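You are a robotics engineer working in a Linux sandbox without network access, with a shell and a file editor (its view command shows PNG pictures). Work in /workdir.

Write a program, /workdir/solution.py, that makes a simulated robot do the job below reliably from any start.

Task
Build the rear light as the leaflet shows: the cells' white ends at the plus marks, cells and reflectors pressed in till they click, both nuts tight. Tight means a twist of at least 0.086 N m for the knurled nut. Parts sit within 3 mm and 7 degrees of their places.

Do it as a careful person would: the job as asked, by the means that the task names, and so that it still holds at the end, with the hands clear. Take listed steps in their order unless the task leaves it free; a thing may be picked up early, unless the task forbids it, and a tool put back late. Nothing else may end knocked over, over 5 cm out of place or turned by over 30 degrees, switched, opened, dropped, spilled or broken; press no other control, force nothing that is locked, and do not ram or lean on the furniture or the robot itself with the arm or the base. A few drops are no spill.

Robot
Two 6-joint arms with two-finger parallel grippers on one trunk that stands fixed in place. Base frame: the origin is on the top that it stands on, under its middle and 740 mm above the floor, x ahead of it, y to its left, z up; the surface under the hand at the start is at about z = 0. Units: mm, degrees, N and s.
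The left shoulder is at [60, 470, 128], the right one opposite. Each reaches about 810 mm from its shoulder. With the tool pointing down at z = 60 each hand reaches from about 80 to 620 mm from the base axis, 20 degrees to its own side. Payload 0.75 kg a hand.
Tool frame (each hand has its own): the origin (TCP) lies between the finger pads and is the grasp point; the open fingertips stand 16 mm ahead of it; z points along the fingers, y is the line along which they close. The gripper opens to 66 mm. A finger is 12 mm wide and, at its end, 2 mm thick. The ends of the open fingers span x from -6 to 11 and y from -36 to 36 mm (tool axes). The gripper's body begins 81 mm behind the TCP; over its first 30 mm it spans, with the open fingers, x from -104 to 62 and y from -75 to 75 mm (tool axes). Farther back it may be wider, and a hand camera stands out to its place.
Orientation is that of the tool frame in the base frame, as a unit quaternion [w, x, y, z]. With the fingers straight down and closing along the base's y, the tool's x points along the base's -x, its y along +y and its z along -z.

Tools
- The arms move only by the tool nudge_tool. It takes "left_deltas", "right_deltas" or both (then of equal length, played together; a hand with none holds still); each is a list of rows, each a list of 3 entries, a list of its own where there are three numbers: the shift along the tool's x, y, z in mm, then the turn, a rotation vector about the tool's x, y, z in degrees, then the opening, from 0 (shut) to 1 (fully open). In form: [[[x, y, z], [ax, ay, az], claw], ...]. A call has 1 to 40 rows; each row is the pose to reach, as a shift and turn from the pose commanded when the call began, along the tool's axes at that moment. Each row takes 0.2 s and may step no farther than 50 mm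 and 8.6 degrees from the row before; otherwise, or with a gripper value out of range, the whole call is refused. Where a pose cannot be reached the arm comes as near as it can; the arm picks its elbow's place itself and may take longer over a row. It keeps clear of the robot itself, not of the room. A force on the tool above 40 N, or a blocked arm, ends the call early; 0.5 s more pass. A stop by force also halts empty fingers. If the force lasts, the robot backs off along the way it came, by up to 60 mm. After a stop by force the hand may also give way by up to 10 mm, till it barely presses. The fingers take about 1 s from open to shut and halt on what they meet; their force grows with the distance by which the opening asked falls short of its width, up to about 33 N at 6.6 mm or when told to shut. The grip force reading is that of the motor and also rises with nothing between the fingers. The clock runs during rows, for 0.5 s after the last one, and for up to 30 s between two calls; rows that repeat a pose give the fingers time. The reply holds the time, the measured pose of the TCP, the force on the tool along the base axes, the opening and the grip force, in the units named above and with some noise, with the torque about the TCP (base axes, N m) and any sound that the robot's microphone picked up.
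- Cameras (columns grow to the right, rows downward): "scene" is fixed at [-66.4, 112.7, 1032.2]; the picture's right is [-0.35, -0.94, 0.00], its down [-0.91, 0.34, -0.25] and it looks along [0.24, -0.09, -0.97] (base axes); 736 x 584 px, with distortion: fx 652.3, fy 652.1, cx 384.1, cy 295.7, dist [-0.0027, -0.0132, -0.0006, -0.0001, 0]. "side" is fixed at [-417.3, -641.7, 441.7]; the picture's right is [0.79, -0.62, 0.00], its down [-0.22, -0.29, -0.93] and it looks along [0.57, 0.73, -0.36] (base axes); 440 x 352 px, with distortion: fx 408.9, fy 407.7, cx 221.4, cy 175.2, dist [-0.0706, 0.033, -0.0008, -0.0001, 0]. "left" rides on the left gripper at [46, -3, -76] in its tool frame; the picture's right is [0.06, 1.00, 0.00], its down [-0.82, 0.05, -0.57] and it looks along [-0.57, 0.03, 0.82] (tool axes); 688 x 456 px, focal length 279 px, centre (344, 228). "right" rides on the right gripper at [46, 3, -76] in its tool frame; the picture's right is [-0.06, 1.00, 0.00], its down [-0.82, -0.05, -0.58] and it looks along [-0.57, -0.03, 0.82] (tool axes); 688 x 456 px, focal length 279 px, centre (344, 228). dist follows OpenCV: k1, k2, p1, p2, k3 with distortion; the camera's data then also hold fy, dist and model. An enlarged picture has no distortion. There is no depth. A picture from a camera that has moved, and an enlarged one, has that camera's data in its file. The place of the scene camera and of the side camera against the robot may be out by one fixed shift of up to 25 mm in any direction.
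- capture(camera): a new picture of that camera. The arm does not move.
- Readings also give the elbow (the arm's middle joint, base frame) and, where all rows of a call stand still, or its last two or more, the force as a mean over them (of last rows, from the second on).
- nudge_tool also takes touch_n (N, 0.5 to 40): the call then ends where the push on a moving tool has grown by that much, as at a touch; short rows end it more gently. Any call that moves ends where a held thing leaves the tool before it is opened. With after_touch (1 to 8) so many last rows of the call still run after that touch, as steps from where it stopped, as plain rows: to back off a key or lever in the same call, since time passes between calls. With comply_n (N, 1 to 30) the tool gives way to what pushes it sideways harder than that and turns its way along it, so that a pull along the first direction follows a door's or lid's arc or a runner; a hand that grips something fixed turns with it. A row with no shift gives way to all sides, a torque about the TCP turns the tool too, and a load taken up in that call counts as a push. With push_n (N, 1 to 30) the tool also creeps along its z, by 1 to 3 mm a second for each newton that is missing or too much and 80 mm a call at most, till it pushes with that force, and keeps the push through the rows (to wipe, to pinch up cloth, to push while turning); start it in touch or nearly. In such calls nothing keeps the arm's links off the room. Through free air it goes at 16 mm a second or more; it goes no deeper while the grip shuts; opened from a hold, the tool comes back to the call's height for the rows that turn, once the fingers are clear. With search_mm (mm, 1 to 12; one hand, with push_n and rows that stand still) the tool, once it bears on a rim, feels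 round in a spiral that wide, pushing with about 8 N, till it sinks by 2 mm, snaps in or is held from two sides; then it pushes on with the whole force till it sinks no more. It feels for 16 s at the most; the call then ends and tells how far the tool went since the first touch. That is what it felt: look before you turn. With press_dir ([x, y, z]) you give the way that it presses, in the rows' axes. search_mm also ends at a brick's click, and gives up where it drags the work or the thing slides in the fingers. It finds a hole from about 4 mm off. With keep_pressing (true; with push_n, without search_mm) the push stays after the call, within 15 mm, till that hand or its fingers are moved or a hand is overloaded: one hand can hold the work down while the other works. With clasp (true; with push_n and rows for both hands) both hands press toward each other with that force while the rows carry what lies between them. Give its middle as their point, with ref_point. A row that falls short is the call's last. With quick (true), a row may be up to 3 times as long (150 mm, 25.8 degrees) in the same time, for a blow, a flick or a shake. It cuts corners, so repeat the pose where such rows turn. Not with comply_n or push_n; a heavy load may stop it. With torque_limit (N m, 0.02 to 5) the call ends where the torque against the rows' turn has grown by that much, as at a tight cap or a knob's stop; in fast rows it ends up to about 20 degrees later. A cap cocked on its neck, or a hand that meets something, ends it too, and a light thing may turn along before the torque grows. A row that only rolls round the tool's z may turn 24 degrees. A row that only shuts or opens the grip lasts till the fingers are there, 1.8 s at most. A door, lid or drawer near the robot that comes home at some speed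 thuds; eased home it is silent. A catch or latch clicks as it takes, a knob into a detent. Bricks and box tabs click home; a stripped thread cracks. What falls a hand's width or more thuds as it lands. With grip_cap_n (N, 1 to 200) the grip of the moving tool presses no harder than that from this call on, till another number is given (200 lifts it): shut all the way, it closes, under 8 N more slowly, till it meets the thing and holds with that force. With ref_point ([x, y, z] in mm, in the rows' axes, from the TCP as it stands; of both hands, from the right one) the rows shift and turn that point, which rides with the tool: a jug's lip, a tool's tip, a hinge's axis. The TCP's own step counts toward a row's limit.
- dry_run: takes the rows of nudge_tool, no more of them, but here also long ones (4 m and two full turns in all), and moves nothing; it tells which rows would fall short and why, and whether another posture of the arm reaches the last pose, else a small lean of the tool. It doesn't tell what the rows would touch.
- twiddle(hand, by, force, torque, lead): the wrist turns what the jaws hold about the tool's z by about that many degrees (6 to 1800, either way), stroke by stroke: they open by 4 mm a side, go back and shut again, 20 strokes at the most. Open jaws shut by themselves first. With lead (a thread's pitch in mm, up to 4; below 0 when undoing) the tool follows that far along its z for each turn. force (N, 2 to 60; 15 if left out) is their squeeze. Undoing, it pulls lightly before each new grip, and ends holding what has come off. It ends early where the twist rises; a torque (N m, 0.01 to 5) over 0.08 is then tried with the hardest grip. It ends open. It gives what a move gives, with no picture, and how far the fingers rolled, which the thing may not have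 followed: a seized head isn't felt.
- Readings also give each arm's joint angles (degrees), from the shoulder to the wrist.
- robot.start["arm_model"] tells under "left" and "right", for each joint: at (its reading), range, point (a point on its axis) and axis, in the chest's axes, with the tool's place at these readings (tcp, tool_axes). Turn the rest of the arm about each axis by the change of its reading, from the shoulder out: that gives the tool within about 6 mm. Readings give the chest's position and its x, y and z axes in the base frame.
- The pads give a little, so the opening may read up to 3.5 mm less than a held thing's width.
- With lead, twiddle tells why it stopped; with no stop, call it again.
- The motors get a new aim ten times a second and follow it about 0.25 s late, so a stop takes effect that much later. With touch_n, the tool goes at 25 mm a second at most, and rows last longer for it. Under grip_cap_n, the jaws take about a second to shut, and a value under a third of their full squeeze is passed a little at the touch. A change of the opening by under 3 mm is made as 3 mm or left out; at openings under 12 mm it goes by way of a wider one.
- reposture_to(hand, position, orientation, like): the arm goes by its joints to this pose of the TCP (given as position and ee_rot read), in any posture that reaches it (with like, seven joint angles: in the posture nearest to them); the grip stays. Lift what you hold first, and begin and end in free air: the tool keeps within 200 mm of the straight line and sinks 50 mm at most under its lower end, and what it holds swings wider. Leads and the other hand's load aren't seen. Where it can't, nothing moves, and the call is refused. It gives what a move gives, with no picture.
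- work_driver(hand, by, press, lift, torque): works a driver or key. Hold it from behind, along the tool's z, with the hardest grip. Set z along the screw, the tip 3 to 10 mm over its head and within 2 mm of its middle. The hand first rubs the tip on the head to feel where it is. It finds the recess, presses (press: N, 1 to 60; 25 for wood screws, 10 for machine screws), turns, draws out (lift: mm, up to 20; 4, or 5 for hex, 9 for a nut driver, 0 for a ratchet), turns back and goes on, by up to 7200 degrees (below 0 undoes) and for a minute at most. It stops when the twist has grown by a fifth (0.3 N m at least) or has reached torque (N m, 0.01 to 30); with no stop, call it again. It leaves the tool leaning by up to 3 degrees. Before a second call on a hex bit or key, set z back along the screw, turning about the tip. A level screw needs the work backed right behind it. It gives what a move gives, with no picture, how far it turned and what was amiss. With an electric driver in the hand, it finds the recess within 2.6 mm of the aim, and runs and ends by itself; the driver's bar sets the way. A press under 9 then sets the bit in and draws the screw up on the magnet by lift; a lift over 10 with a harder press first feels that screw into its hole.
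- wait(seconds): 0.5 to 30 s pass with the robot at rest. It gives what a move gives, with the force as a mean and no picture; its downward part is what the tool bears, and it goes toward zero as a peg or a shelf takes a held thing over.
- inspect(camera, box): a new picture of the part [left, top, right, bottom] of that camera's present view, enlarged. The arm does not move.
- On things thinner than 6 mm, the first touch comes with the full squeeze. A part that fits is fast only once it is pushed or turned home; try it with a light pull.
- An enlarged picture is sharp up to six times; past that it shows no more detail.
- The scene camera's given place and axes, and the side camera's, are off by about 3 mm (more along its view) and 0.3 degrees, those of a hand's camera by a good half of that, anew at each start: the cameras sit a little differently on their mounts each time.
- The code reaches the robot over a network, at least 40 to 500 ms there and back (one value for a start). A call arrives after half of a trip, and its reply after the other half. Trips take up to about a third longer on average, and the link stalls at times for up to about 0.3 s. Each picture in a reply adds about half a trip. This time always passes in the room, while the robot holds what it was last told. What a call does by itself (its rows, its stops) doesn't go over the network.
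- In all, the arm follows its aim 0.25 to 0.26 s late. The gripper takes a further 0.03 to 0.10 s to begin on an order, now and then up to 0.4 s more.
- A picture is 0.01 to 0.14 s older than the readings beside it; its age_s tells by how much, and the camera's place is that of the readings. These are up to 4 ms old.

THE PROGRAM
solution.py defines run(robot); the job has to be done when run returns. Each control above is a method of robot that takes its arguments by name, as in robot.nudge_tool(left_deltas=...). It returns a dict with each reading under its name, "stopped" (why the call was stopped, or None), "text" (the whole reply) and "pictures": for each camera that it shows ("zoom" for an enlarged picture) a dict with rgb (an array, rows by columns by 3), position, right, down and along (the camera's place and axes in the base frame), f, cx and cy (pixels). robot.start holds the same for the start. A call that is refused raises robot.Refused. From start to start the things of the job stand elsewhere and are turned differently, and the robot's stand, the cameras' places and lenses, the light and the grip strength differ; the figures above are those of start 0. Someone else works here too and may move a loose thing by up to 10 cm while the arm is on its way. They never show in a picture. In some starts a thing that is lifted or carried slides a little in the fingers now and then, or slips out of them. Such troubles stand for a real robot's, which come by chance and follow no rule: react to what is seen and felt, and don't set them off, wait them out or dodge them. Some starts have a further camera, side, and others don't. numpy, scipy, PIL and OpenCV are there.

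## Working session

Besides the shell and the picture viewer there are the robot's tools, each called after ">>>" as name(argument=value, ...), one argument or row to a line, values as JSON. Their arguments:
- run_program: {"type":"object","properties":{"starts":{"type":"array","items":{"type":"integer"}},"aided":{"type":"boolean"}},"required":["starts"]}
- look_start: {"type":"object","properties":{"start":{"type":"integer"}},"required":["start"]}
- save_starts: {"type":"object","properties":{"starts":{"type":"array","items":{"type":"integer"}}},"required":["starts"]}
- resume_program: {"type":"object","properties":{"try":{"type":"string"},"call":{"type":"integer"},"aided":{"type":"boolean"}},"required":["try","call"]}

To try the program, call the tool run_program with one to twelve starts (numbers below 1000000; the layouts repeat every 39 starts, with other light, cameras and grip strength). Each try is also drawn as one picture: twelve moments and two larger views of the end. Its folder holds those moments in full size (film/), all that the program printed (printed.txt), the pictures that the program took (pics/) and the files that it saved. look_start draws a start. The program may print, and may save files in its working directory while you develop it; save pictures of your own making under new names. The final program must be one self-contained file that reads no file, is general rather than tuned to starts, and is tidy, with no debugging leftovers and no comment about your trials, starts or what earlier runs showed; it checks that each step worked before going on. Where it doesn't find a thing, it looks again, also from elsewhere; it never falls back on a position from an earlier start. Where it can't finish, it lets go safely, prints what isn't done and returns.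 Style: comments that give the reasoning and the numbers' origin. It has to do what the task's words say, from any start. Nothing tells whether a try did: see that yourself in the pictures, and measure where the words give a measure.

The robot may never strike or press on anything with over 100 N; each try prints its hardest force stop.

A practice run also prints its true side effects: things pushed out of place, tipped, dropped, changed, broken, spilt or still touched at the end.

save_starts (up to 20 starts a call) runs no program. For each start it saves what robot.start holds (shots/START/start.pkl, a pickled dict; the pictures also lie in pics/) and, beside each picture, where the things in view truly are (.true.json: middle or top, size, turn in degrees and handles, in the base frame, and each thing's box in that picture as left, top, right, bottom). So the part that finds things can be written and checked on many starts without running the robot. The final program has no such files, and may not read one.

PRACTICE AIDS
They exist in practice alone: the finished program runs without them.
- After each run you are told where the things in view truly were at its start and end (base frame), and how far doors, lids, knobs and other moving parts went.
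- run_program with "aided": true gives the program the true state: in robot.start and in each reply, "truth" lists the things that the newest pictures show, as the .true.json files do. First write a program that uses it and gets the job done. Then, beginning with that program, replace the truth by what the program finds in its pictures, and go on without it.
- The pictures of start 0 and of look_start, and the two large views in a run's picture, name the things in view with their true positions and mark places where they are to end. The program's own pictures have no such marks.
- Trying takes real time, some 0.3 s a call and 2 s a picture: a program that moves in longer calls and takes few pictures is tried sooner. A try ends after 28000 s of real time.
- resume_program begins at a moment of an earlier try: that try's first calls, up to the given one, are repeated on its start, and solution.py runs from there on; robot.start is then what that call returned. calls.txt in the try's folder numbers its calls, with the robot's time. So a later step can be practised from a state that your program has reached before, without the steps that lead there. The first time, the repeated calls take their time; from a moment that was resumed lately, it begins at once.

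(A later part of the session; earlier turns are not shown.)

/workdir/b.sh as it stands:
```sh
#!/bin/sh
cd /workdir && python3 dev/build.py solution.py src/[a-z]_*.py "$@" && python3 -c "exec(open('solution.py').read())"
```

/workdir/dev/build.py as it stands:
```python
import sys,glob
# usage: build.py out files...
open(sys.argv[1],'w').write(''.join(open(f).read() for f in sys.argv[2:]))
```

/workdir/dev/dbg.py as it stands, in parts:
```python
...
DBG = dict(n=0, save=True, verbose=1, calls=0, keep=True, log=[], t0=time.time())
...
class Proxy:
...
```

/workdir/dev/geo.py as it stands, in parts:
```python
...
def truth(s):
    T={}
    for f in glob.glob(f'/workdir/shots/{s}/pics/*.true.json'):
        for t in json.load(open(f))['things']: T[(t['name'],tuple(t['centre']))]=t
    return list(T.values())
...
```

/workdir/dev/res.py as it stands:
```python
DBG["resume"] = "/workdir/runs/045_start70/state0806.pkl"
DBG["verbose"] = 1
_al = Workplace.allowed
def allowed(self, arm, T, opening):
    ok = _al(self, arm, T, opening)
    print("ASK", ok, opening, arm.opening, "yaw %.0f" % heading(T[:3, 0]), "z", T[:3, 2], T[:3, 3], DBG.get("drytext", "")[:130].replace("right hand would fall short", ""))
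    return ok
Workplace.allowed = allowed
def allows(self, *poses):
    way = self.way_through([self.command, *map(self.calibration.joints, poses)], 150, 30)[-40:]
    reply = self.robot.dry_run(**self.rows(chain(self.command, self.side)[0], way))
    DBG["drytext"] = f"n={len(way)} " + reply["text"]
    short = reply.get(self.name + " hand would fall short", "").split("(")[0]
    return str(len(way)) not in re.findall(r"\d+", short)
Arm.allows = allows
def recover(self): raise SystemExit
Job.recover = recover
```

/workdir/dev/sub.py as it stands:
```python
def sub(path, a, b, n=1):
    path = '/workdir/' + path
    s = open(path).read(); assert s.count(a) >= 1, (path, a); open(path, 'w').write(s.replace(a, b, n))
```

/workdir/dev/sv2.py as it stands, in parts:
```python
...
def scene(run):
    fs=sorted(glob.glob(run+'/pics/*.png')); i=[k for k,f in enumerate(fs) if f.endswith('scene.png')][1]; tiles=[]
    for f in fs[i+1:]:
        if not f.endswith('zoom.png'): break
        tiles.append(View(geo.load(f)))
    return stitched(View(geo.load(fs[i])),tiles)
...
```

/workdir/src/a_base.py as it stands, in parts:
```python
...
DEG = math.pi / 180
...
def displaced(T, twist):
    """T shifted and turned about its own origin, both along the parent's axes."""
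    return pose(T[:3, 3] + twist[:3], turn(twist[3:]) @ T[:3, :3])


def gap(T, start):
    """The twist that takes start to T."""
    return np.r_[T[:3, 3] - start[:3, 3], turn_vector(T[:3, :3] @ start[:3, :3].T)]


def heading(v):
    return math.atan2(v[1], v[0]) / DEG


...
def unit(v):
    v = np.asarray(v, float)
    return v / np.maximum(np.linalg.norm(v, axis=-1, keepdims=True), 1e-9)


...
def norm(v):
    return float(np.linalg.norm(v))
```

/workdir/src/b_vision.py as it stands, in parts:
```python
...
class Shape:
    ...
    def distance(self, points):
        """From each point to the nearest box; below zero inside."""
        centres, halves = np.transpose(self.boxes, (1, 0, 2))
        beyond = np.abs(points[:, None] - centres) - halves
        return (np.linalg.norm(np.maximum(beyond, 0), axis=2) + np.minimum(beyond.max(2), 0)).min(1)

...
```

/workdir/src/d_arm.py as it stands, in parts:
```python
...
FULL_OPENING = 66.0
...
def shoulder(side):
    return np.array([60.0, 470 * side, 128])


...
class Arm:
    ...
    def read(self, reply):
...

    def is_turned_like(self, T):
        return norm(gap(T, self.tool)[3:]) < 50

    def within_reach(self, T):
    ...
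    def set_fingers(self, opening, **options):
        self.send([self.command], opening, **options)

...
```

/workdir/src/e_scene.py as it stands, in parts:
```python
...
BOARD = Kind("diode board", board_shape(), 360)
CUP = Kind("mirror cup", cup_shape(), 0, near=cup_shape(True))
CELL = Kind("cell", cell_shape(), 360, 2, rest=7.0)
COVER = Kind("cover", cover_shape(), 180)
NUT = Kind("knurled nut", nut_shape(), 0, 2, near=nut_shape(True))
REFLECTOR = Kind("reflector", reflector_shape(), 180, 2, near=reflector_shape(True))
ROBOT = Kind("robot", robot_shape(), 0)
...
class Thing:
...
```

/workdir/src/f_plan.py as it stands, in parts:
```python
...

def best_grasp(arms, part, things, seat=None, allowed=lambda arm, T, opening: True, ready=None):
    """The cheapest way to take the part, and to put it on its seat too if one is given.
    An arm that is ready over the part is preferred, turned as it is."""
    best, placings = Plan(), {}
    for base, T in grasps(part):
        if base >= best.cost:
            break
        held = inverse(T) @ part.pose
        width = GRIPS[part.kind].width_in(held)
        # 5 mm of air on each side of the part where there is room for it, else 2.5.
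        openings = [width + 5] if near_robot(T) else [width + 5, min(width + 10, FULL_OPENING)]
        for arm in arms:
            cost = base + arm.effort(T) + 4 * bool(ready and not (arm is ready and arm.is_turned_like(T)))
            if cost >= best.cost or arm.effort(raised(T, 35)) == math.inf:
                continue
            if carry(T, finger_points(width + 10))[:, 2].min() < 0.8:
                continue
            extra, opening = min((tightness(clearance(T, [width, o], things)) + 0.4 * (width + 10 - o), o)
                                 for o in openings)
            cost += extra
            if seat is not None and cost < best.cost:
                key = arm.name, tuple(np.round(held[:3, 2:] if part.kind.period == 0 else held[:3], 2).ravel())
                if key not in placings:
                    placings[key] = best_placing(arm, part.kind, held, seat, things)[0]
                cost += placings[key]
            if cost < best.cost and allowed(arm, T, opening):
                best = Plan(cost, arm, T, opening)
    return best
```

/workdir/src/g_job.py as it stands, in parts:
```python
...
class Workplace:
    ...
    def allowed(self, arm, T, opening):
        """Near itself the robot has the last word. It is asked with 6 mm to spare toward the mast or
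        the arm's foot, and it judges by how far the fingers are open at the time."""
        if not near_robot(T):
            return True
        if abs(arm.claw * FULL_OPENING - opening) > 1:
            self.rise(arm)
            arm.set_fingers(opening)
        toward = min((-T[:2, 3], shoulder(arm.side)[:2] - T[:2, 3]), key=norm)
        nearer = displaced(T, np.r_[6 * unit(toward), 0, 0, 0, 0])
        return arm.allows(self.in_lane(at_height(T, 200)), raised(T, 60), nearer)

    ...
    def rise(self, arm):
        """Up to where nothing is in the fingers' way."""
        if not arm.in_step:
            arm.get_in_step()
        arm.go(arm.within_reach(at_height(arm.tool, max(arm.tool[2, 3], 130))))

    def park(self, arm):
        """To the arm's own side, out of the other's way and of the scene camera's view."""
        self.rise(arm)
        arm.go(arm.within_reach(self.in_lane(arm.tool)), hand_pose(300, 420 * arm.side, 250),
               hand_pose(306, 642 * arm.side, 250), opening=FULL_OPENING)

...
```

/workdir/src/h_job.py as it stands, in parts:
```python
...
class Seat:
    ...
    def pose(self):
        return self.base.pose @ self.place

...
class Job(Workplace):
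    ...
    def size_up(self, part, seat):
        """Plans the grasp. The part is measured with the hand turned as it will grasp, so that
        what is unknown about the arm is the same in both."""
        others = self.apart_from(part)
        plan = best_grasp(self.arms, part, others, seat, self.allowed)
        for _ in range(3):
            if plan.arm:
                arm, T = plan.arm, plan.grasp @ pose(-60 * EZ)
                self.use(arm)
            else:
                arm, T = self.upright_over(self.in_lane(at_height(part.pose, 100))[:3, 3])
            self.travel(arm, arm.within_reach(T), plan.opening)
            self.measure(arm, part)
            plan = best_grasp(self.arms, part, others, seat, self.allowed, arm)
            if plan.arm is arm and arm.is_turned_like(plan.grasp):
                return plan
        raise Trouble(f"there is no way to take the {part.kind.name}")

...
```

>>> resume_program(
  try="045_start70",
  call=806,
  aided=true,
)

```text
start 70: the program ran to its end; ended at 1176 s after 498 calls; force stops 0; side effects: none; picture: runs/046_start70/film.png
truly, at the start (base frame, mm): diode board middle [339.0, -77.0, 7.0], turned -17.0 degrees; mirror cup middle [486.0, 210.0, 5.0], turned 42.0 degrees; light cover middle [336.0, -376.0, 11.0], turned -83.0 degrees; battery cell middle [446.0, 140.0, 7.0], turned -80.0 degrees; prism reflector middle [126.0, -325.0, 5.0], turned 173.0 degrees; knurled nut middle [201.0, -186.0, 6.0], turned -169.0 degrees; battery cell middle [389.0, 39.0, 7.0], turned 5.0 degrees; prism reflector middle [208.0, -444.0, 5.0], turned 10.0 degrees; knurled nut middle [123.0, -213.0, 6.0], turned 48.0 degrees
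truly, at the end (base frame, mm): diode board middle [260.0, -39.0, 37.0], turned -90.0 degrees; mirror cup middle [259.0, -39.0, 44.0], turned 43.0 degrees; light cover middle [260.0, -39.0, 49.0], turned 90.0 degrees; battery cell middle [260.0, -2.0, 39.0], turned -90.0 degrees; prism reflector middle [126.0, -325.0, 5.0], turned 173.0 degrees; knurled nut middle [260.0, -101.0, 63.0], turned -172.0 degrees; battery cell middle [260.0, -78.0, 39.0], turned -90.0 degrees; prism reflector middle [260.0, -72.0, 62.0], turned 90.0 degrees; knurled nut middle [260.0, 21.0, 63.0], turned 38.0 degrees; scrap tray middle [215.0, 850.0, 15.0], turned -90.0 degrees; rusty sprocket middle [350.0, 870.0, 6.0], turned -80.0 degrees; rear light leaflet middle [566.0, -146.0, 133.0], turned -104.0 degrees; new sprocket middle [240.0, 1010.0, 6.0], turned -65.0 degrees
row 5 (row 5: the arm would meet the robot's body; short by 52.0 mm and 0.0 degrees; no clear pos
ASK False 49 49.4 yaw -7 z [ 0.53 -0.07 -0.85] [ 123.21 -324.86   18.57] n=11 : row 11 (row 11: the arm would meet the robot's body; short by 56.0 mm and 0.0 degrees; no clear 
ASK False 49 49.4 yaw -7 z [ 0.53 -0.07 -0.85] [ 131.15 -325.86   18.57] n=11 : row 11 (row 11: the arm would meet the robot's body; short by 52.0 mm and 0.0 degrees; no clear 
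ASK False 49 49.4 yaw -7 z [-0.53  0.07 -0.85] [ 136.04 -326.48   22.44] n=8 : row 8 (row 8: the arm would meet the robot's body; short by 16.0 mm and 0.0 degrees; no clear pos
ASK False 49 49.4 yaw -7 z [-0.53  0.07 -0.85] [ 143.98 -327.48   22.44] n=8 : row 8 (row 8: the arm would meet the robot's body; short by 5.0 mm and 0.0 degrees; no clear post
ASK False 49 49.4 yaw 173 z [-0.53  0.07 -0.85] [ 147.34 -327.9    20.07] n=3 : row 3 (row 3: the arm would meet the robot's body; short by 6.0 mm and 0.0 degrees; no clear post
ASK False 49 49.4 yaw 173 z [-0.53  0.07 -0.85] [ 139.41 -326.9    20.07] n=3 : row 3 (row 3: the arm would meet the robot's body; short by 17.0 mm and 0.0 degrees; no clear pos
ASK False 49 49.4 yaw 173 z [ 0.53 -0.07 -0.85] [ 134.51 -326.28   23.94] n=5 : row 5 (row 5: the arm would meet the robot's body; short by 46.0 mm and 0.0 degrees; no clear pos
ASK False 49 49.4 yaw 173 z [ 0.53 -0.07 -0.85] [ 126.58 -325.28   23.94] n=5 : row 5 (row 5: the arm would meet the robot's body; short by 50.0 mm and 0.0 degrees; no clear pos
ASK False 49 49.4 yaw -7 z [ 0.53 -0.07 -0.85] [ 123.21 -324.86   20.07] n=11 : row 11 (row 11: the arm would meet the robot's body; short by 54.0 mm and 0.0 degrees; no clear 
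ASK False 49 49.4 yaw -7 z [ 0.53 -0.07 -0.85] [ 131.15 -325.86   20.07] n=11 : row 11 (row 11: the arm would meet the robot's body; short by 51.0 mm and 0.0 degrees; no clear 
ASK False 49 49.4 yaw -7 z [-0.53  0.07 -0.85] [ 136.04 -326.48   23.94] n=8 : row 8 (row 8: the arm would meet the robot's body; short by 15.0 mm and 0.0 degrees; no clear pos
ASK False 49 49.4 yaw -7 z [-0.53  0.07 -0.85] [ 143.98 -327.48   23.94] n=8 : row 8 (row 8: the arm would meet the robot's body; short by 4.0 mm and 0.0 degrees; no clear post
ASK True 34 34.3 yaw -97 z [-0.03 -0.27 -0.96] [ 136.44 -317.17   21.6 ] n=7 every row is in reach
ASK True 34 34.3 yaw -97 z [-0.05 -0.4  -0.91] [ 136.63 -315.68   20.99] n=6 every row is in reach
there is no way to take the reflector; trying again
END calls 1304 real 772
```

```bash
cd /workdir; grep -v "ASK False" runs/046_start70/printed.txt | cut -c1-220; grep -c "ASK False" runs/046_start70/printed.txt
```

```text
== step  | call 808 t 1077.0 real 678
ASK True 49 49.4 yaw 173 z [-0.53  0.07 -0.85] [ 143.71 -327.18   18.57] n=6 every row is in reach
== take reflector[ 136. -326.] | call 896 t 1079.7 real 692
ASK True 49 49.4 yaw 173 z [-0.53  0.07 -0.85] [ 143.71 -327.18   18.57] n=6 every row is in reach
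   [92] measure reflector share 0.78 n 78 strain 0.6 moved [-0.49  0.06  0.58 -0.02 -0.01 -0.05]
   [93] measure reflector share 0.94 n 83 strain 1.5 moved [ 0.15 -0.34  1.28 -0.02 -0.05  0.08]
ASK True 34 34.3 yaw -97 z [-0.03 -0.27 -0.96] [ 136.47 -317.27   21.6 ] n=7 every row is in reach
ASK True 34 34.3 yaw -97 z [-0.05 -0.4  -0.91] [ 136.66 -315.77   20.99] n=6 every row is in reach
   [94] measure reflector share 0.86 n 69 strain 0.9 moved [ 0.62  0.13  0.74 -0.04  0.02 -0.07]
   [95] measure reflector share 0.90 n 61 strain 0.9 moved [ 0.06 -0.09  0.78 -0.02 -0.01  0.09]
ASK True 49 49.4 yaw 173 z [-0.53  0.07 -0.85] [ 142.84 -327.07   18.57] n=6 every row is in reach
   [96] measure reflector share 0.77 n 77 strain 0.4 moved [-0.31  0.68  0.28 -0.    0.   -0.06]
   [97] measure reflector share 0.94 n 83 strain 1.0 moved [ 0.08 -0.11  0.89  0.01 -0.06  0.05]
ASK True 34 34.3 yaw -97 z [-0.03 -0.27 -0.96] [ 136.44 -317.17   21.6 ] n=7 every row is in reach
ASK True 34 34.3 yaw -97 z [-0.05 -0.4  -0.91] [ 136.63 -315.68   20.99] n=6 every row is in reach
there is no way to take the reflector; trying again
END calls 1304 real 772
471
```

```bash
cd /workdir; python3 - <<'EOF'
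exec(open('dev/sub.py').read())
sub('src/d_arm.py', '''    def is_turned_like(self, T):
        return norm(gap(T, self.tool)[3:]) < 50
''', '''    def is_over(self, T):
        """Whether the tool stands roughly over T, and is turned roughly like it."""
        off = gap(T, self.tool)
        return norm(off[:2]) < 60 and norm(off[3:]) < 50
''')
sub('src/f_plan.py', ''', allowed=lambda arm, T, opening: True, ready=None):''', ''', allowed=lambda arm, T, opening: True):''')
sub('src/f_plan.py', "An arm that is ready over the part is preferred, turned as it is.", "A hand that stands over the part already is preferred, turned as it is.")
sub('src/f_plan.py', "4 * bool(ready and not (arm is ready and arm.is_turned_like(T)))", "4 * (not arm.is_over(T))")
sub('src/g_job.py', '''        """Near itself the robot has the last word. It is asked with 6 mm to spare toward the mast or
        the arm's foot, and it judges by how far the fingers are open at the time."""''', '''        """Near itself the robot has the last word; it judges by how far the fingers are open at the time.
        It is asked with 6 mm to spare toward mast or foot, and with 3 once the hand has seen the part from near."""''')
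sub('src/g_job.py', '''        if abs(arm.claw * FULL_OPENING - opening) > 1:
            self.rise(arm)
            arm.set_fingers(opening)
        toward = min((-T[:2, 3], shoulder(arm.side)[:2] - T[:2, 3]), key=norm)
        nearer = displaced(T, np.r_[6 * unit(toward), 0, 0, 0, 0])
''', '''        if abs(arm.claw * FULL_OPENING - opening) > 1:
            self.rise(arm)
            arm.set_fingers(opening)
        toward = unit(min((-T[:2, 3], shoulder(arm.side)[:2] - T[:2, 3]), key=norm))
        nearer = displaced(T, np.r_[toward * (3 if arm.is_over(T) else 6), 0, 0, 0, 0])
''')
sub('src/h_job.py', '''            plan = best_grasp(self.arms, part, others, seat, self.allowed, arm)
            if plan.arm is arm and arm.is_turned_like(plan.grasp):''', '''            plan = best_grasp(self.arms, part, others, seat, self.allowed)
            if plan.arm is arm and arm.is_over(plan.grasp):''')
EOF
grep -n "is_turned_like\|ready" src/*.py; sed -i '/^def recover/,$d' dev/res.py; ./b.sh dev/dbg.py dev/res.py
```

```text
src/d_arm.py:245:            ready = np.where(moving, last - lag, command)
src/d_arm.py:246:            commands += [ready] * int(np.abs(ready - command).max() > 0.7)
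src/f_plan.py:110:    A hand that stands over the part already is preferred, turned as it is."""
src/h_job.py:348:    def get_ready(self):
src/h_job.py:355:            self.persist(self.get_ready)
```

>>> resume_program(
  try="045_start70",
  call=806,
  aided=true,
)

```text
start 70: the program ran to its end; ended at 1218 s after 326 calls; force stops 0; side effects: none; picture: runs/047_start70/film.png
truly, at the start (base frame, mm): diode board middle [339.0, -77.0, 7.0], turned -17.0 degrees; mirror cup middle [486.0, 210.0, 5.0], turned 42.0 degrees; light cover middle [336.0, -376.0, 11.0], turned -83.0 degrees; battery cell middle [446.0, 140.0, 7.0], turned -80.0 degrees; prism reflector middle [126.0, -325.0, 5.0], turned 173.0 degrees; knurled nut middle [201.0, -186.0, 6.0], turned -169.0 degrees; battery cell middle [389.0, 39.0, 7.0], turned 5.0 degrees; prism reflector middle [208.0, -444.0, 5.0], turned 10.0 degrees; knurled nut middle [123.0, -213.0, 6.0], turned 48.0 degrees
truly, at the end (base frame, mm): light cover middle [260.0, -39.0, 49.0], turned 90.0 degrees; prism reflector middle [261.0, -7.0, 62.0], turned 90.0 degrees; knurled nut middle [260.0, -101.0, 63.0], turned -172.0 degrees; prism reflector middle [260.0, -72.0, 62.0], turned 90.0 degrees; knurled nut middle [260.0, 21.0, 63.0], turned 38.0 degrees; scrap tray middle [215.0, 850.0, 15.0], turned -90.0 degrees; rusty sprocket middle [350.0, 870.0, 6.0], turned -80.0 degrees; new sprocket middle [240.0, 1010.0, 6.0], turned -65.0 degrees
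-3.76] yaw -7.3 F [1.9 1.2 5.1] open 49.4
      lower d 3.4 push 0: tips [-134.29 -284.18    4.89] tilt [30.03 -3.9 ] yaw -7.5 F [2.4 0.3 4.9] open 49.4
   [94] check_hand reflector share 0.90 n 45 strain 0.8 moved [-0.07  0.74 -0.63  0.4  -0.01  0.22]
   held right [-2.81 -0.08 19.33] lean 32 open 41.9
== put_in right reflector[271.  -8.] | call 1074 t 1133.6 real 47
   [95] check_hand reflector share 0.80 n 40 strain 0.8 moved [ 0.02 -0.11  0.03  2.7   0.14 -0.45]
   [96] sight_holder holder share 1.00 n 99 strain 1.5 moved [ 0.4   0.55 -0.28 -0.05  0.03  0.1 ]
   come_down True calls 15 miss [0.49 0.47 0.3 ]
   [97] check_hand reflector share 0.94 n 47 strain 1.2 moved [ 0.16 -0.38  1.23 -2.06 -0.09  0.47]
   [98] check_cover cover share 0.92 n 122 strain 1.0 moved [ 0.1   0.33 -0.11 -0.12  0.02 -0.02]
      lower d 5.1 push 0: part [ 1.14 33.21 57.03] tilt [-0.17  2.03] yaw -0.2 F [-0.3 -1.7 11.7] open 41.9
      lower d 1.9 push 0: part [ 1.14 33.26 56.94] tilt [-0.17  1.97] yaw -0.2 F [-0.33 -2.31 10.74] open 41.9
      lower d 0.0 push 3: part [ 1.17 33.13 56.84] tilt [-0.17  2.05] yaw -0.4 F [-2.9 -4.   9.3] open 41.9
      lower d 0.0 push 6: part [ 1.17 32.36 56.81] tilt [-0.57  2.43] yaw 0.2 F [-3.3 -3.4  9.3] open 41.9
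== make_fast reflector[271.  -8.] | call 1103 t 1169.2 real 75
== inspect_seat reflector[271.  -8.] | call 1103 t 1169.2 real 75
   [99] sight_holder holder share 1.00 n 142 strain 1.1 moved [ 0.05  0.35 -0.31 -0.05  0.01  0.04]
   [100] check_place reflector share 0.99 n 79 strain 1.1 moved [ 0.48  0.64 -0.43  0.84 -0.67 -0.14]
   seat [ 1.02 32.85 57.3   0.68 -0.86 -0.15] offset [0.85 0.4  1.08] ([261.0, -7.0, 63.0], 90.0, 0)
== press_home reflector[271.  -8.] | call 1107 t 1172.0 real 77
   come_down True calls 12 miss [0.91 1.66 0.18]
      lower d 6.0 push 0: tips [ 1.96 37.15 67.05] tilt [ 0.14 -0.06] yaw 65.5 F [0.8 2.5 4.8] open 0.0
      lower d 6.0 push 0: tips [ 2.08 37.65 66.81] tilt [-0.06 -0.43] yaw 65.5 F [ 2.4  6.4 14.7] open 0.0
      lower d 0.0 push 3: tips [ 1.78 37.26 66.88] tilt [-0.03 -0.38] yaw 65.5 F [-4.2 -9.6  5.1] open 0.0
      lower d 0.0 push 6: tips [ 1.67 37.11 66.79] tilt [ 0.   -0.32] yaw 65.5 F [ 3.2  5.9 14.9] open 0.0
      lower d 0.0 push 9: tips [ 1.69 37.28 66.69] tilt [-0.07 -0.48] yaw 65.5 F [ 5.   9.2 17.6] open 0.0
   t 1204.7 call 1128 REPLY heard: snap
      lower d 0.0 push 12: tips [ 1.74 37.14 65.59] tilt [ 0.05 -0.41] yaw 65.5 F [-2.2 -4.8 15.1] open 0.0
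END calls 1132 real 101
```

```bash
cd /workdir; grep -v "ASK False" runs/047_start70/printed.txt | cut -c1-220 | head -30; grep -c "ASK False" runs/047_start70/printed.txt
```

```text
== step  | call 808 t 1077.0 real 1
ASK True 49 49.4 yaw 173 z [-0.53  0.07 -0.85] [ 143.71 -327.18   18.57] n=6 every row is in reach
== take reflector[ 136. -326.] | call 896 t 1079.7 real 14
ASK True 49 49.4 yaw 173 z [-0.53  0.07 -0.85] [ 143.71 -327.18   18.57] n=6 every row is in reach
   [92] measure reflector share 0.77 n 77 strain 0.7 moved [-0.49  0.05  0.63 -0.02  0.02 -0.13]
   [93] measure reflector share 0.95 n 84 strain 1.4 moved [ 0.11 -0.33  1.27 -0.   -0.04  0.15]
ASK True 49 49.4 yaw 173 z [-0.53  0.07 -0.85] [ 143.38 -327.54   18.57] n=3 every row is in reach
   come_down True calls 2 miss [ 0.92 -0.54  0.25]
      lower d 6.0 push 0: tips [-135.3  -284.92    8.25] tilt [30.1  -3.76] yaw -7.3 F [1.9 1.2 5.1] open 49.4
      lower d 3.4 push 0: tips [-134.29 -284.18    4.89] tilt [30.03 -3.9 ] yaw -7.5 F [2.4 0.3 4.9] open 49.4
   [94] check_hand reflector share 0.90 n 45 strain 0.8 moved [-0.07  0.74 -0.63  0.4  -0.01  0.22]
   held right [-2.81 -0.08 19.33] lean 32 open 41.9
== put_in right reflector[271.  -8.] | call 1074 t 1133.6 real 47
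   [95] check_hand reflector share 0.80 n 40 strain 0.8 moved [ 0.02 -0.11  0.03  2.7   0.14 -0.45]
   [96] sight_holder holder share 1.00 n 99 strain 1.5 moved [ 0.4   0.55 -0.28 -0.05  0.03  0.1 ]
   come_down True calls 15 miss [0.49 0.47 0.3 ]
   [97] check_hand reflector share 0.94 n 47 strain 1.2 moved [ 0.16 -0.38  1.23 -2.06 -0.09  0.47]
   [98] check_cover cover share 0.92 n 122 strain 1.0 moved [ 0.1   0.33 -0.11 -0.12  0.02 -0.02]
      lower d 5.1 push 0: part [ 1.14 33.21 57.03] tilt [-0.17  2.03] yaw -0.2 F [-0.3 -1.7 11.7] open 41.9
      lower d 1.9 push 0: part [ 1.14 33.26 56.94] tilt [-0.17  1.97] yaw -0.2 F [-0.33 -2.31 10.74] open 41.9
      lower d 0.0 push 3: part [ 1.17 33.13 56.84] tilt [-0.17  2.05] yaw -0.4 F [-2.9 -4.   9.3] open 41.9
      lower d 0.0 push 6: part [ 1.17 32.36 56.81] tilt [-0.57  2.43] yaw 0.2 F [-3.3 -3.4  9.3] open 41.9
== make_fast reflector[271.  -8.] | call 1103 t 1169.2 real 75
== inspect_seat reflector[271.  -8.] | call 1103 t 1169.2 real 75
   [99] sight_holder holder share 1.00 n 142 strain 1.1 moved [ 0.05  0.35 -0.31 -0.05  0.01  0.04]
   [100] check_place reflector share 0.99 n 79 strain 1.1 moved [ 0.48  0.64 -0.43  0.84 -0.67 -0.14]
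   seat [ 1.02 32.85 57.3   0.68 -0.86 -0.15] offset [0.85 0.4  1.08] ([261.0, -7.0, 63.0], 90.0, 0)
== press_home reflector[271.  -8.] | call 1107 t 1172.0 real 77
   come_down True calls 12 miss [0.91 1.66 0.18]
      lower d 6.0 push 0: tips [ 1.96 37.15 67.05] tilt [ 0.14 -0.06] yaw 65.5 F [0.8 2.5 4.8] open 0.0
248
```

```bash
cd /workdir; cat dev/sv2.py | head -50; python3 - <<'EOF'
import json,glob
print(open(glob.glob('/workdir/shots/0/pics/*scene.true.json')[0]).read()[:900])
EOF
```

```text
# the survey on stored pictures; usage: sv2.py "python statement" runs...
import glob,sys,geo,pickle,time,re
for f in sorted(glob.glob('/workdir/src/[a-e]*.py')): exec(open(f).read())
np.set_printoptions(linewidth=200,suppress=True,precision=1)
exec(sys.argv[1])
def scene(run):
    fs=sorted(glob.glob(run+'/pics/*.png')); i=[k for k,f in enumerate(fs) if f.endswith('scene.png')][1]; tiles=[]
    for f in fs[i+1:]:
        if not f.endswith('zoom.png'): break
        tiles.append(View(geo.load(f)))
    return stitched(View(geo.load(fs[i])),tiles)
NAMES={BOARD:'diode board',CUP:'mirror cup',CELL:'battery cell',COVER:'light cover',NUT:'knurled nut',REFLECTOR:'prism reflector',LEAFLET:'rear light leaflet'}
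for run in sys.argv[2:]:
    s=int(run.split('start')[-1]); v=scene(run); cam=v.pose.copy()
    r=find(HOLDER,v,cam,area=np.array([[60,-200],[440,200]]),height=15,tries=2); H=r[0].pose
    cam[2,3]-=H[2,3]; H[2,3]=0; known=[r[0]]
    tr=geo.truth(s%39); line=run[-11:]+' '
    for k in KS:
        r=find(k,v,cam,known); P=np.array([x['centre'] for x in tr if x['name']==NAMES.get(k)]).reshape(-1,3)
        out=[]; known+=[x for x in r[:k.count] if x.quality>0.6]
        for x in r[:k.count+1]:
            T=x.pose; d=(T[:2,3]-P[:,:2]) if len(P) else np.array([T[:2,3]-H[:2,3]-[59,220]]); d=d+([96,0] if k is LEAFLET else 0); d=d[np.linalg.norm(d,axis=1).argmin()]
            out.append(f"{x.quality:.2f}"+("" if norm(d)<35 else f"X"))
        if k is not LEAFLET: line+=f'{k.name[:5]} '+' '.join(out)+' | '
    print(line,flush=True)
{"time_s": 0.0, "things": [{"name": "diode board", "centre": [143.0, 176.0, 7.0], "size": [34.0, 46.0, 14.0], "yaw": 149.0, "tilt": 0, "foot_top_z": [0.0, 14.0], "box": [284, 337, 318, 365]}, {"name": "mirror cup", "centre": [107.0, 268.0, 5.0], "size": [24.0, 24.0, 10.0], "yaw": -118.0, "tilt": 0, "foot_top_z": [0.0, 11.0], "box": [243, 386, 260, 403]}, {"name": "light cover", "centre": [378.0, 87.0, 11.0], "size": [144.0, 58.0, 22.0], "yaw": -110.0, "tilt": 0, "foot_top_z": [0.0, 22.0], "box": [261, 180, 351, 218]}, {"name": "battery cell", "centre": [423.0, 218.0, 7.0], "size": [14.0, 50.0, 14.0], "yaw": -178.0, "tilt": 0, "foot_top_z": [0.0, 14.0], "box": [210, 193, 238, 210]}, {"name": "prism reflector", "centre": [72.0, -161.0, 5.0], "size": [29.0, 44.0, 10.0], "yaw": -44.0, "tilt": 0, "foot_top_z": [0.0, 10.0], "box": [503, 305, 536, 334]}, {"name": "knurled nut", "centre": [140.0
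```

```bash
cd /workdir; cat > dev/near.py <<'EOF'
import glob,sys,geo
for f in sorted(glob.glob('/workdir/src/[a-e]*.py')): exec(open(f).read())
NAMES={'diode board':'BOARD','mirror cup':'CUP','battery cell':'CELL','light cover':'COVER','knurled nut':'NUT','prism reflector':'REFLECTOR'}
L={}
for s in range(39):
    L[s]=[(NAMES[t['name']],t['centre'][0],t['centre'][1],t['yaw']+90) for t in geo.truth(s) if t['name'] in NAMES]
open('/workdir/dev/layouts.py','w').write('LAYOUTS = '+repr(L)+'\n')
rows=[]
for s in L:
    for k,x,y,yaw in L[s]:
        rows.append((k,round(norm((x,y))),round(norm((x-60,abs(y)-470))),s,x,y,yaw))
for k in NAMES.values():
    r=[x for x in rows if x[0]==k]
    print(k,len(r),'mast',sorted((x[1],x[3]) for x in r)[:6],'foot',sorted((x[2],x[3]) for x in r)[:8])
EOF
cd dev; python3 near.py
```

```text
BOARD 39 mast [(145, 29), (170, 11), (172, 5), (181, 10), (208, 15), (223, 20)] foot [(196, 28), (203, 9), (217, 27), (221, 1), (256, 19), (269, 15), (273, 32), (281, 17)]
CUP 39 mast [(92, 8), (133, 27), (140, 22), (163, 10), (173, 5), (192, 28)] foot [(191, 35), (192, 38), (207, 0), (214, 24), (224, 18), (245, 2), (247, 14), (251, 34)]
CELL 78 mast [(162, 1), (227, 24), (241, 15), (247, 30), (249, 32), (252, 24)] foot [(247, 14), (257, 29), (265, 21), (266, 15), (267, 24), (290, 16), (295, 20), (306, 13)]
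COVER 39 mast [(301, 15), (311, 1), (327, 28), (330, 35), (347, 30), (356, 17)] foot [(194, 12), (261, 28), (275, 34), (292, 31), (305, 7), (313, 32), (324, 30), (326, 6)]
NUT 78 mast [(81, 5), (84, 20), (95, 28), (104, 18), (118, 15), (137, 4)] foot [(256, 16), (263, 3), (265, 31), (269, 25), (272, 20), (279, 11), (281, 17), (282, 38)]
REFLECTOR 78 mast [(134, 10), (151, 35), (159, 28), (176, 0), (177, 32), (197, 26)] foot [(141, 27), (142, 0), (149, 11), (149, 34), (150, 31), (154, 30), (155, 37), (156, 36)]
```

```bash
cd /workdir; cat > dev/plantest.py <<'EOF'
def run(robot):
    robot = Proxy(robot)
    job = Job(robot)
    for arm in job.arms: job.park(arm)
    def test(tag, kind, x, y, yaw, others=()):
        part = Thing(kind, pose((x, y, kind.rest), yaw=yaw)); n = DBG["calls"]
        p = best_grasp(job.arms, part, [job.fixed[0], *others], None, job.allowed)
        if DBG["calls"] - n > 3 or p.cost > 8: print(tag, kind.name, round(x), round(y), round(yaw), "cost %.1f" % p.cost, "calls", DBG["calls"] - n, p.arm and p.arm.name, flush=True)
    for s, things in LAYOUTS.items():
        ths = [Thing(globals()[k], pose((x, y, globals()[k].rest), yaw=yaw)) for k, x, y, yaw in things]
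        for t in ths:
            if ROBOT.shape.distance(t.pose[None, :3, 3])[0] < 150:
                p = t.pose[:2, 3]; toward = unit(min((-p, shoulder(np.sign(p[1]))[:2] - p), key=norm))
                order = [BOARD, CUP, CELL, COVER, NUT, REFLECTOR]
                test(f"L{s}", t.kind, *(p + 8 * toward), heading(t.pose[:3, 0]), [o for o in ths if o is not t and order.index(o.kind) >= order.index(t.kind)])
    for kind, r in ((REFLECTOR, 135), (BOARD, 150), (COVER, 180), (NUT, 130), (CELL, 145)):
        for yaw in (0, 45, 90, 135) if kind.period else (0,):
            test("foot", kind, 60 + r * math.cos(60 * DEG), -470 + r * math.sin(60 * DEG), 60 + yaw)
EOF
./b.sh dev/dbg.py dev/layouts.py dev/plantest.py
```

```text
(no output)
```

>>> run_program(
  starts=[70],
  aided=true,
)

```text
start 70: the program ran to its end; ended at 387 s after 1021 calls; force stops 0; side effects: none; picture: runs/048_start70/film.png
truly, at the start (base frame, mm): diode board middle [339.0, -77.0, 7.0], turned -17.0 degrees; mirror cup middle [486.0, 210.0, 5.0], turned 42.0 degrees; light cover middle [336.0, -376.0, 11.0], turned -83.0 degrees; battery cell middle [446.0, 140.0, 7.0], turned -80.0 degrees; prism reflector middle [126.0, -325.0, 5.0], turned 173.0 degrees; knurled nut middle [201.0, -186.0, 6.0], turned -169.0 degrees; battery cell middle [389.0, 39.0, 7.0], turned 5.0 degrees; prism reflector middle [208.0, -444.0, 5.0], turned 10.0 degrees; knurled nut middle [123.0, -213.0, 6.0], turned 48.0 degrees
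truly, at the end (base frame, mm): diode board middle [339.0, -77.0, 7.0], turned -17.0 degrees; mirror cup middle [486.0, 210.0, 5.0], turned 42.0 degrees; light cover middle [336.0, -376.0, 11.0], turned -83.0 degrees; battery cell middle [446.0, 140.0, 7.0], turned -80.0 degrees; prism reflector middle [126.0, -325.0, 5.0], turned 173.0 degrees; knurled nut middle [201.0, -186.0, 6.0], turned -169.0 degrees; battery cell middle [389.0, 39.0, 7.0], turned 5.0 degrees; prism reflector middle [208.0, -444.0, 5.0], turned 10.0 degrees; knurled nut middle [123.0, -213.0, 6.0], turned 48.0 degrees; scrap tray middle [215.0, 850.0, 15.0], turned -90.0 degrees; rusty sprocket middle [350.0, 870.0, 6.0], turned -80.0 degrees
13.8 calls 5 left
L7 reflector 103 -327 26 cost 11.2 calls 5 right
L8 mirror cup 70 47 -82 cost 12.0 calls 4 left
L8 knurled nut 170 -82 180 cost 6.0 calls 6 right
L10 reflector 23 -124 -4 cost 9.2 calls 2 right
L11 reflector 171 -383 -82 cost 12.0 calls 13 right
L13 mirror cup 201 270 110 cost 4.0 calls 5 left
L13 knurled nut 117 -108 -134 cost 6.0 calls 8 right
L14 mirror cup 281 377 -165 cost 6.0 calls 4 left
L15 knurled nut 82 -73 34 cost 8.0 calls 11 right
L17 reflector 209 -486 93 cost 8.0 calls 4 right
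L18 knurled nut 55 -78 -155 cost 10.0 calls 5 right
L20 knurled nut 75 12 103 cost 12.0 calls 2 left
L20 reflector 236 -320 -19 cost 6.0 calls 4 right
L21 knurled nut 133 -94 -65 cost 6.0 calls 5 right
L22 mirror cup 47 124 91 cost 6.0 calls 4 left
L22 knurled nut 137 -89 -34 cost 6.0 calls 6 right
L22 reflector 155 -349 -83 cost 12.0 calls 11 right
L23 reflector 152 -328 25 cost 8.0 calls 4 right
L24 knurled nut 121 -64 18 cost 6.0 calls 4 left
L25 reflector 153 -348 71 cost 28.0 calls 28 right
L27 reflector 109 -319 72 cost 26.0 calls 111 right
L27 reflector 42 -338 -26 cost 11.2 calls 5 right
L28 reflector 138 -62 171 cost 6.0 calls 4 right
L28 knurled nut 79 37 -27 cost 12.0 calls 4 left
L28 knurled nut 58 -117 24 cost 6.0 calls 4 right
L29 diode board 115 75 -119 cost 6.0 calls 6 right
L29 reflector 215 -461 -178 cost 26.0 calls 113 right
L30 reflector 104 -243 26 cost 6.0 calls 4 right
L30 reflector 25 -329 64 cost 14.0 calls 14 right
L31 reflector 123 -332 -97 cost 28.0 calls 19 right
L32 knurled nut 167 -80 -46 cost 6.0 calls 4 right
L33 reflector 200 -374 -137 cost 14.7 calls 88 right
L34 reflector 105 -337 117 cost 15.2 calls 11 right
L35 knurled nut 138 -111 178 cost 6.0 calls 4 right
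L36 reflector 116 -333 -112 cost 28.0 calls 31 right
L36 knurled nut 91 -100 -139 cost 6.0 calls 5 right
L37 reflector 121 -336 -48 cost 10.0 calls 6 right
L37 knurled nut 137 -93 21 cost 6.0 calls 4 right
foot reflector 128 -353 60 cost 30.0 calls 4 right
foot reflector 128 -353 105 cost 32.0 calls 22 right
foot reflector 128 -353 150 cost 10.0 calls 4 right
foot reflector 128 -353 195 cost 13.2 calls 5 right
foot diode board 135 -340 105 cost 10.0 calls 2 right
foot diode board 135 -340 150 cost 27.8 calls 183 right
foot diode board 135 -340 195 cost 12.0 calls 10 right
foot knurled nut 125 -357 60 cost 10.0 calls 3 right
foot cell 132 -344 105 cost 9.8 calls 2 right
foot cell 132 -344 150 cost 8.4 calls 1 right
foot cell 132 -344 195 cost 9.8 calls 2 right
```

```bash
cd /workdir; cat runs/048_start70/printed.txt | cut -c1-220
```

```text
L0 knurled nut 134 -103 -175 cost 6.0 calls 6 right
L0 reflector 74 -337 132 cost 14.0 calls 11 right
L1 diode board 101 261 143 cost 6.0 calls 4 left
L1 reflector 158 -326 -86 cost 7.2 calls 5 right
L4 knurled nut 125 43 60 cost 6.0 calls 5 right
L5 mirror cup 164 -17 -160 cost 6.0 calls 4 left
L5 reflector 145 -316 -86 cost 6.0 calls 4 right
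L5 knurled nut 69 -23 -110 cost 13.8 calls 5 left
L7 reflector 103 -327 26 cost 11.2 calls 5 right
L8 mirror cup 70 47 -82 cost 12.0 calls 4 left
L8 knurled nut 170 -82 180 cost 6.0 calls 6 right
L10 reflector 23 -124 -4 cost 9.2 calls 2 right
L11 reflector 171 -383 -82 cost 12.0 calls 13 right
L13 mirror cup 201 270 110 cost 4.0 calls 5 left
L13 knurled nut 117 -108 -134 cost 6.0 calls 8 right
L14 mirror cup 281 377 -165 cost 6.0 calls 4 left
L15 knurled nut 82 -73 34 cost 8.0 calls 11 right
L17 reflector 209 -486 93 cost 8.0 calls 4 right
L18 knurled nut 55 -78 -155 cost 10.0 calls 5 right
L20 knurled nut 75 12 103 cost 12.0 calls 2 left
L20 reflector 236 -320 -19 cost 6.0 calls 4 right
L21 knurled nut 133 -94 -65 cost 6.0 calls 5 right
L22 mirror cup 47 124 91 cost 6.0 calls 4 left
L22 knurled nut 137 -89 -34 cost 6.0 calls 6 right
L22 reflector 155 -349 -83 cost 12.0 calls 11 right
L23 reflector 152 -328 25 cost 8.0 calls 4 right
L24 knurled nut 121 -64 18 cost 6.0 calls 4 left
L25 reflector 153 -348 71 cost 28.0 calls 28 right
L27 reflector 109 -319 72 cost 26.0 calls 111 right
L27 reflector 42 -338 -26 cost 11.2 calls 5 right
L28 reflector 138 -62 171 cost 6.0 calls 4 right
L28 knurled nut 79 37 -27 cost 12.0 calls 4 left
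L28 knurled nut 58 -117 24 cost 6.0 calls 4 right
L29 diode board 115 75 -119 cost 6.0 calls 6 right
L29 reflector 215 -461 -178 cost 26.0 calls 113 right
L30 reflector 104 -243 26 cost 6.0 calls 4 right
L30 reflector 25 -329 64 cost 14.0 calls 14 right
L31 reflector 123 -332 -97 cost 28.0 calls 19 right
L32 knurled nut 167 -80 -46 cost 6.0 calls 4 right
L33 reflector 200 -374 -137 cost 14.7 calls 88 right
L34 reflector 105 -337 117 cost 15.2 calls 11 right
L35 knurled nut 138 -111 178 cost 6.0 calls 4 right
L36 reflector 116 -333 -112 cost 28.0 calls 31 right
L36 knurled nut 91 -100 -139 cost 6.0 calls 5 right
L37 reflector 121 -336 -48 cost 10.0 calls 6 right
L37 knurled nut 137 -93 21 cost 6.0 calls 4 right
foot reflector 128 -353 60 cost 30.0 calls 4 right
foot reflector 128 -353 105 cost 32.0 calls 22 right
foot reflector 128 -353 150 cost 10.0 calls 4 right
foot reflector 128 -353 195 cost 13.2 calls 5 right
foot diode board 135 -340 105 cost 10.0 calls 2 right
foot diode board 135 -340 150 cost 27.8 calls 183 right
foot diode board 135 -340 195 cost 12.0 calls 10 right
foot knurled nut 125 -357 60 cost 10.0 calls 3 right
foot cell 132 -344 105 cost 9.8 calls 2 right
foot cell 132 -344 150 cost 8.4 calls 1 right
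foot cell 132 -344 195 cost 9.8 calls 2 right
```

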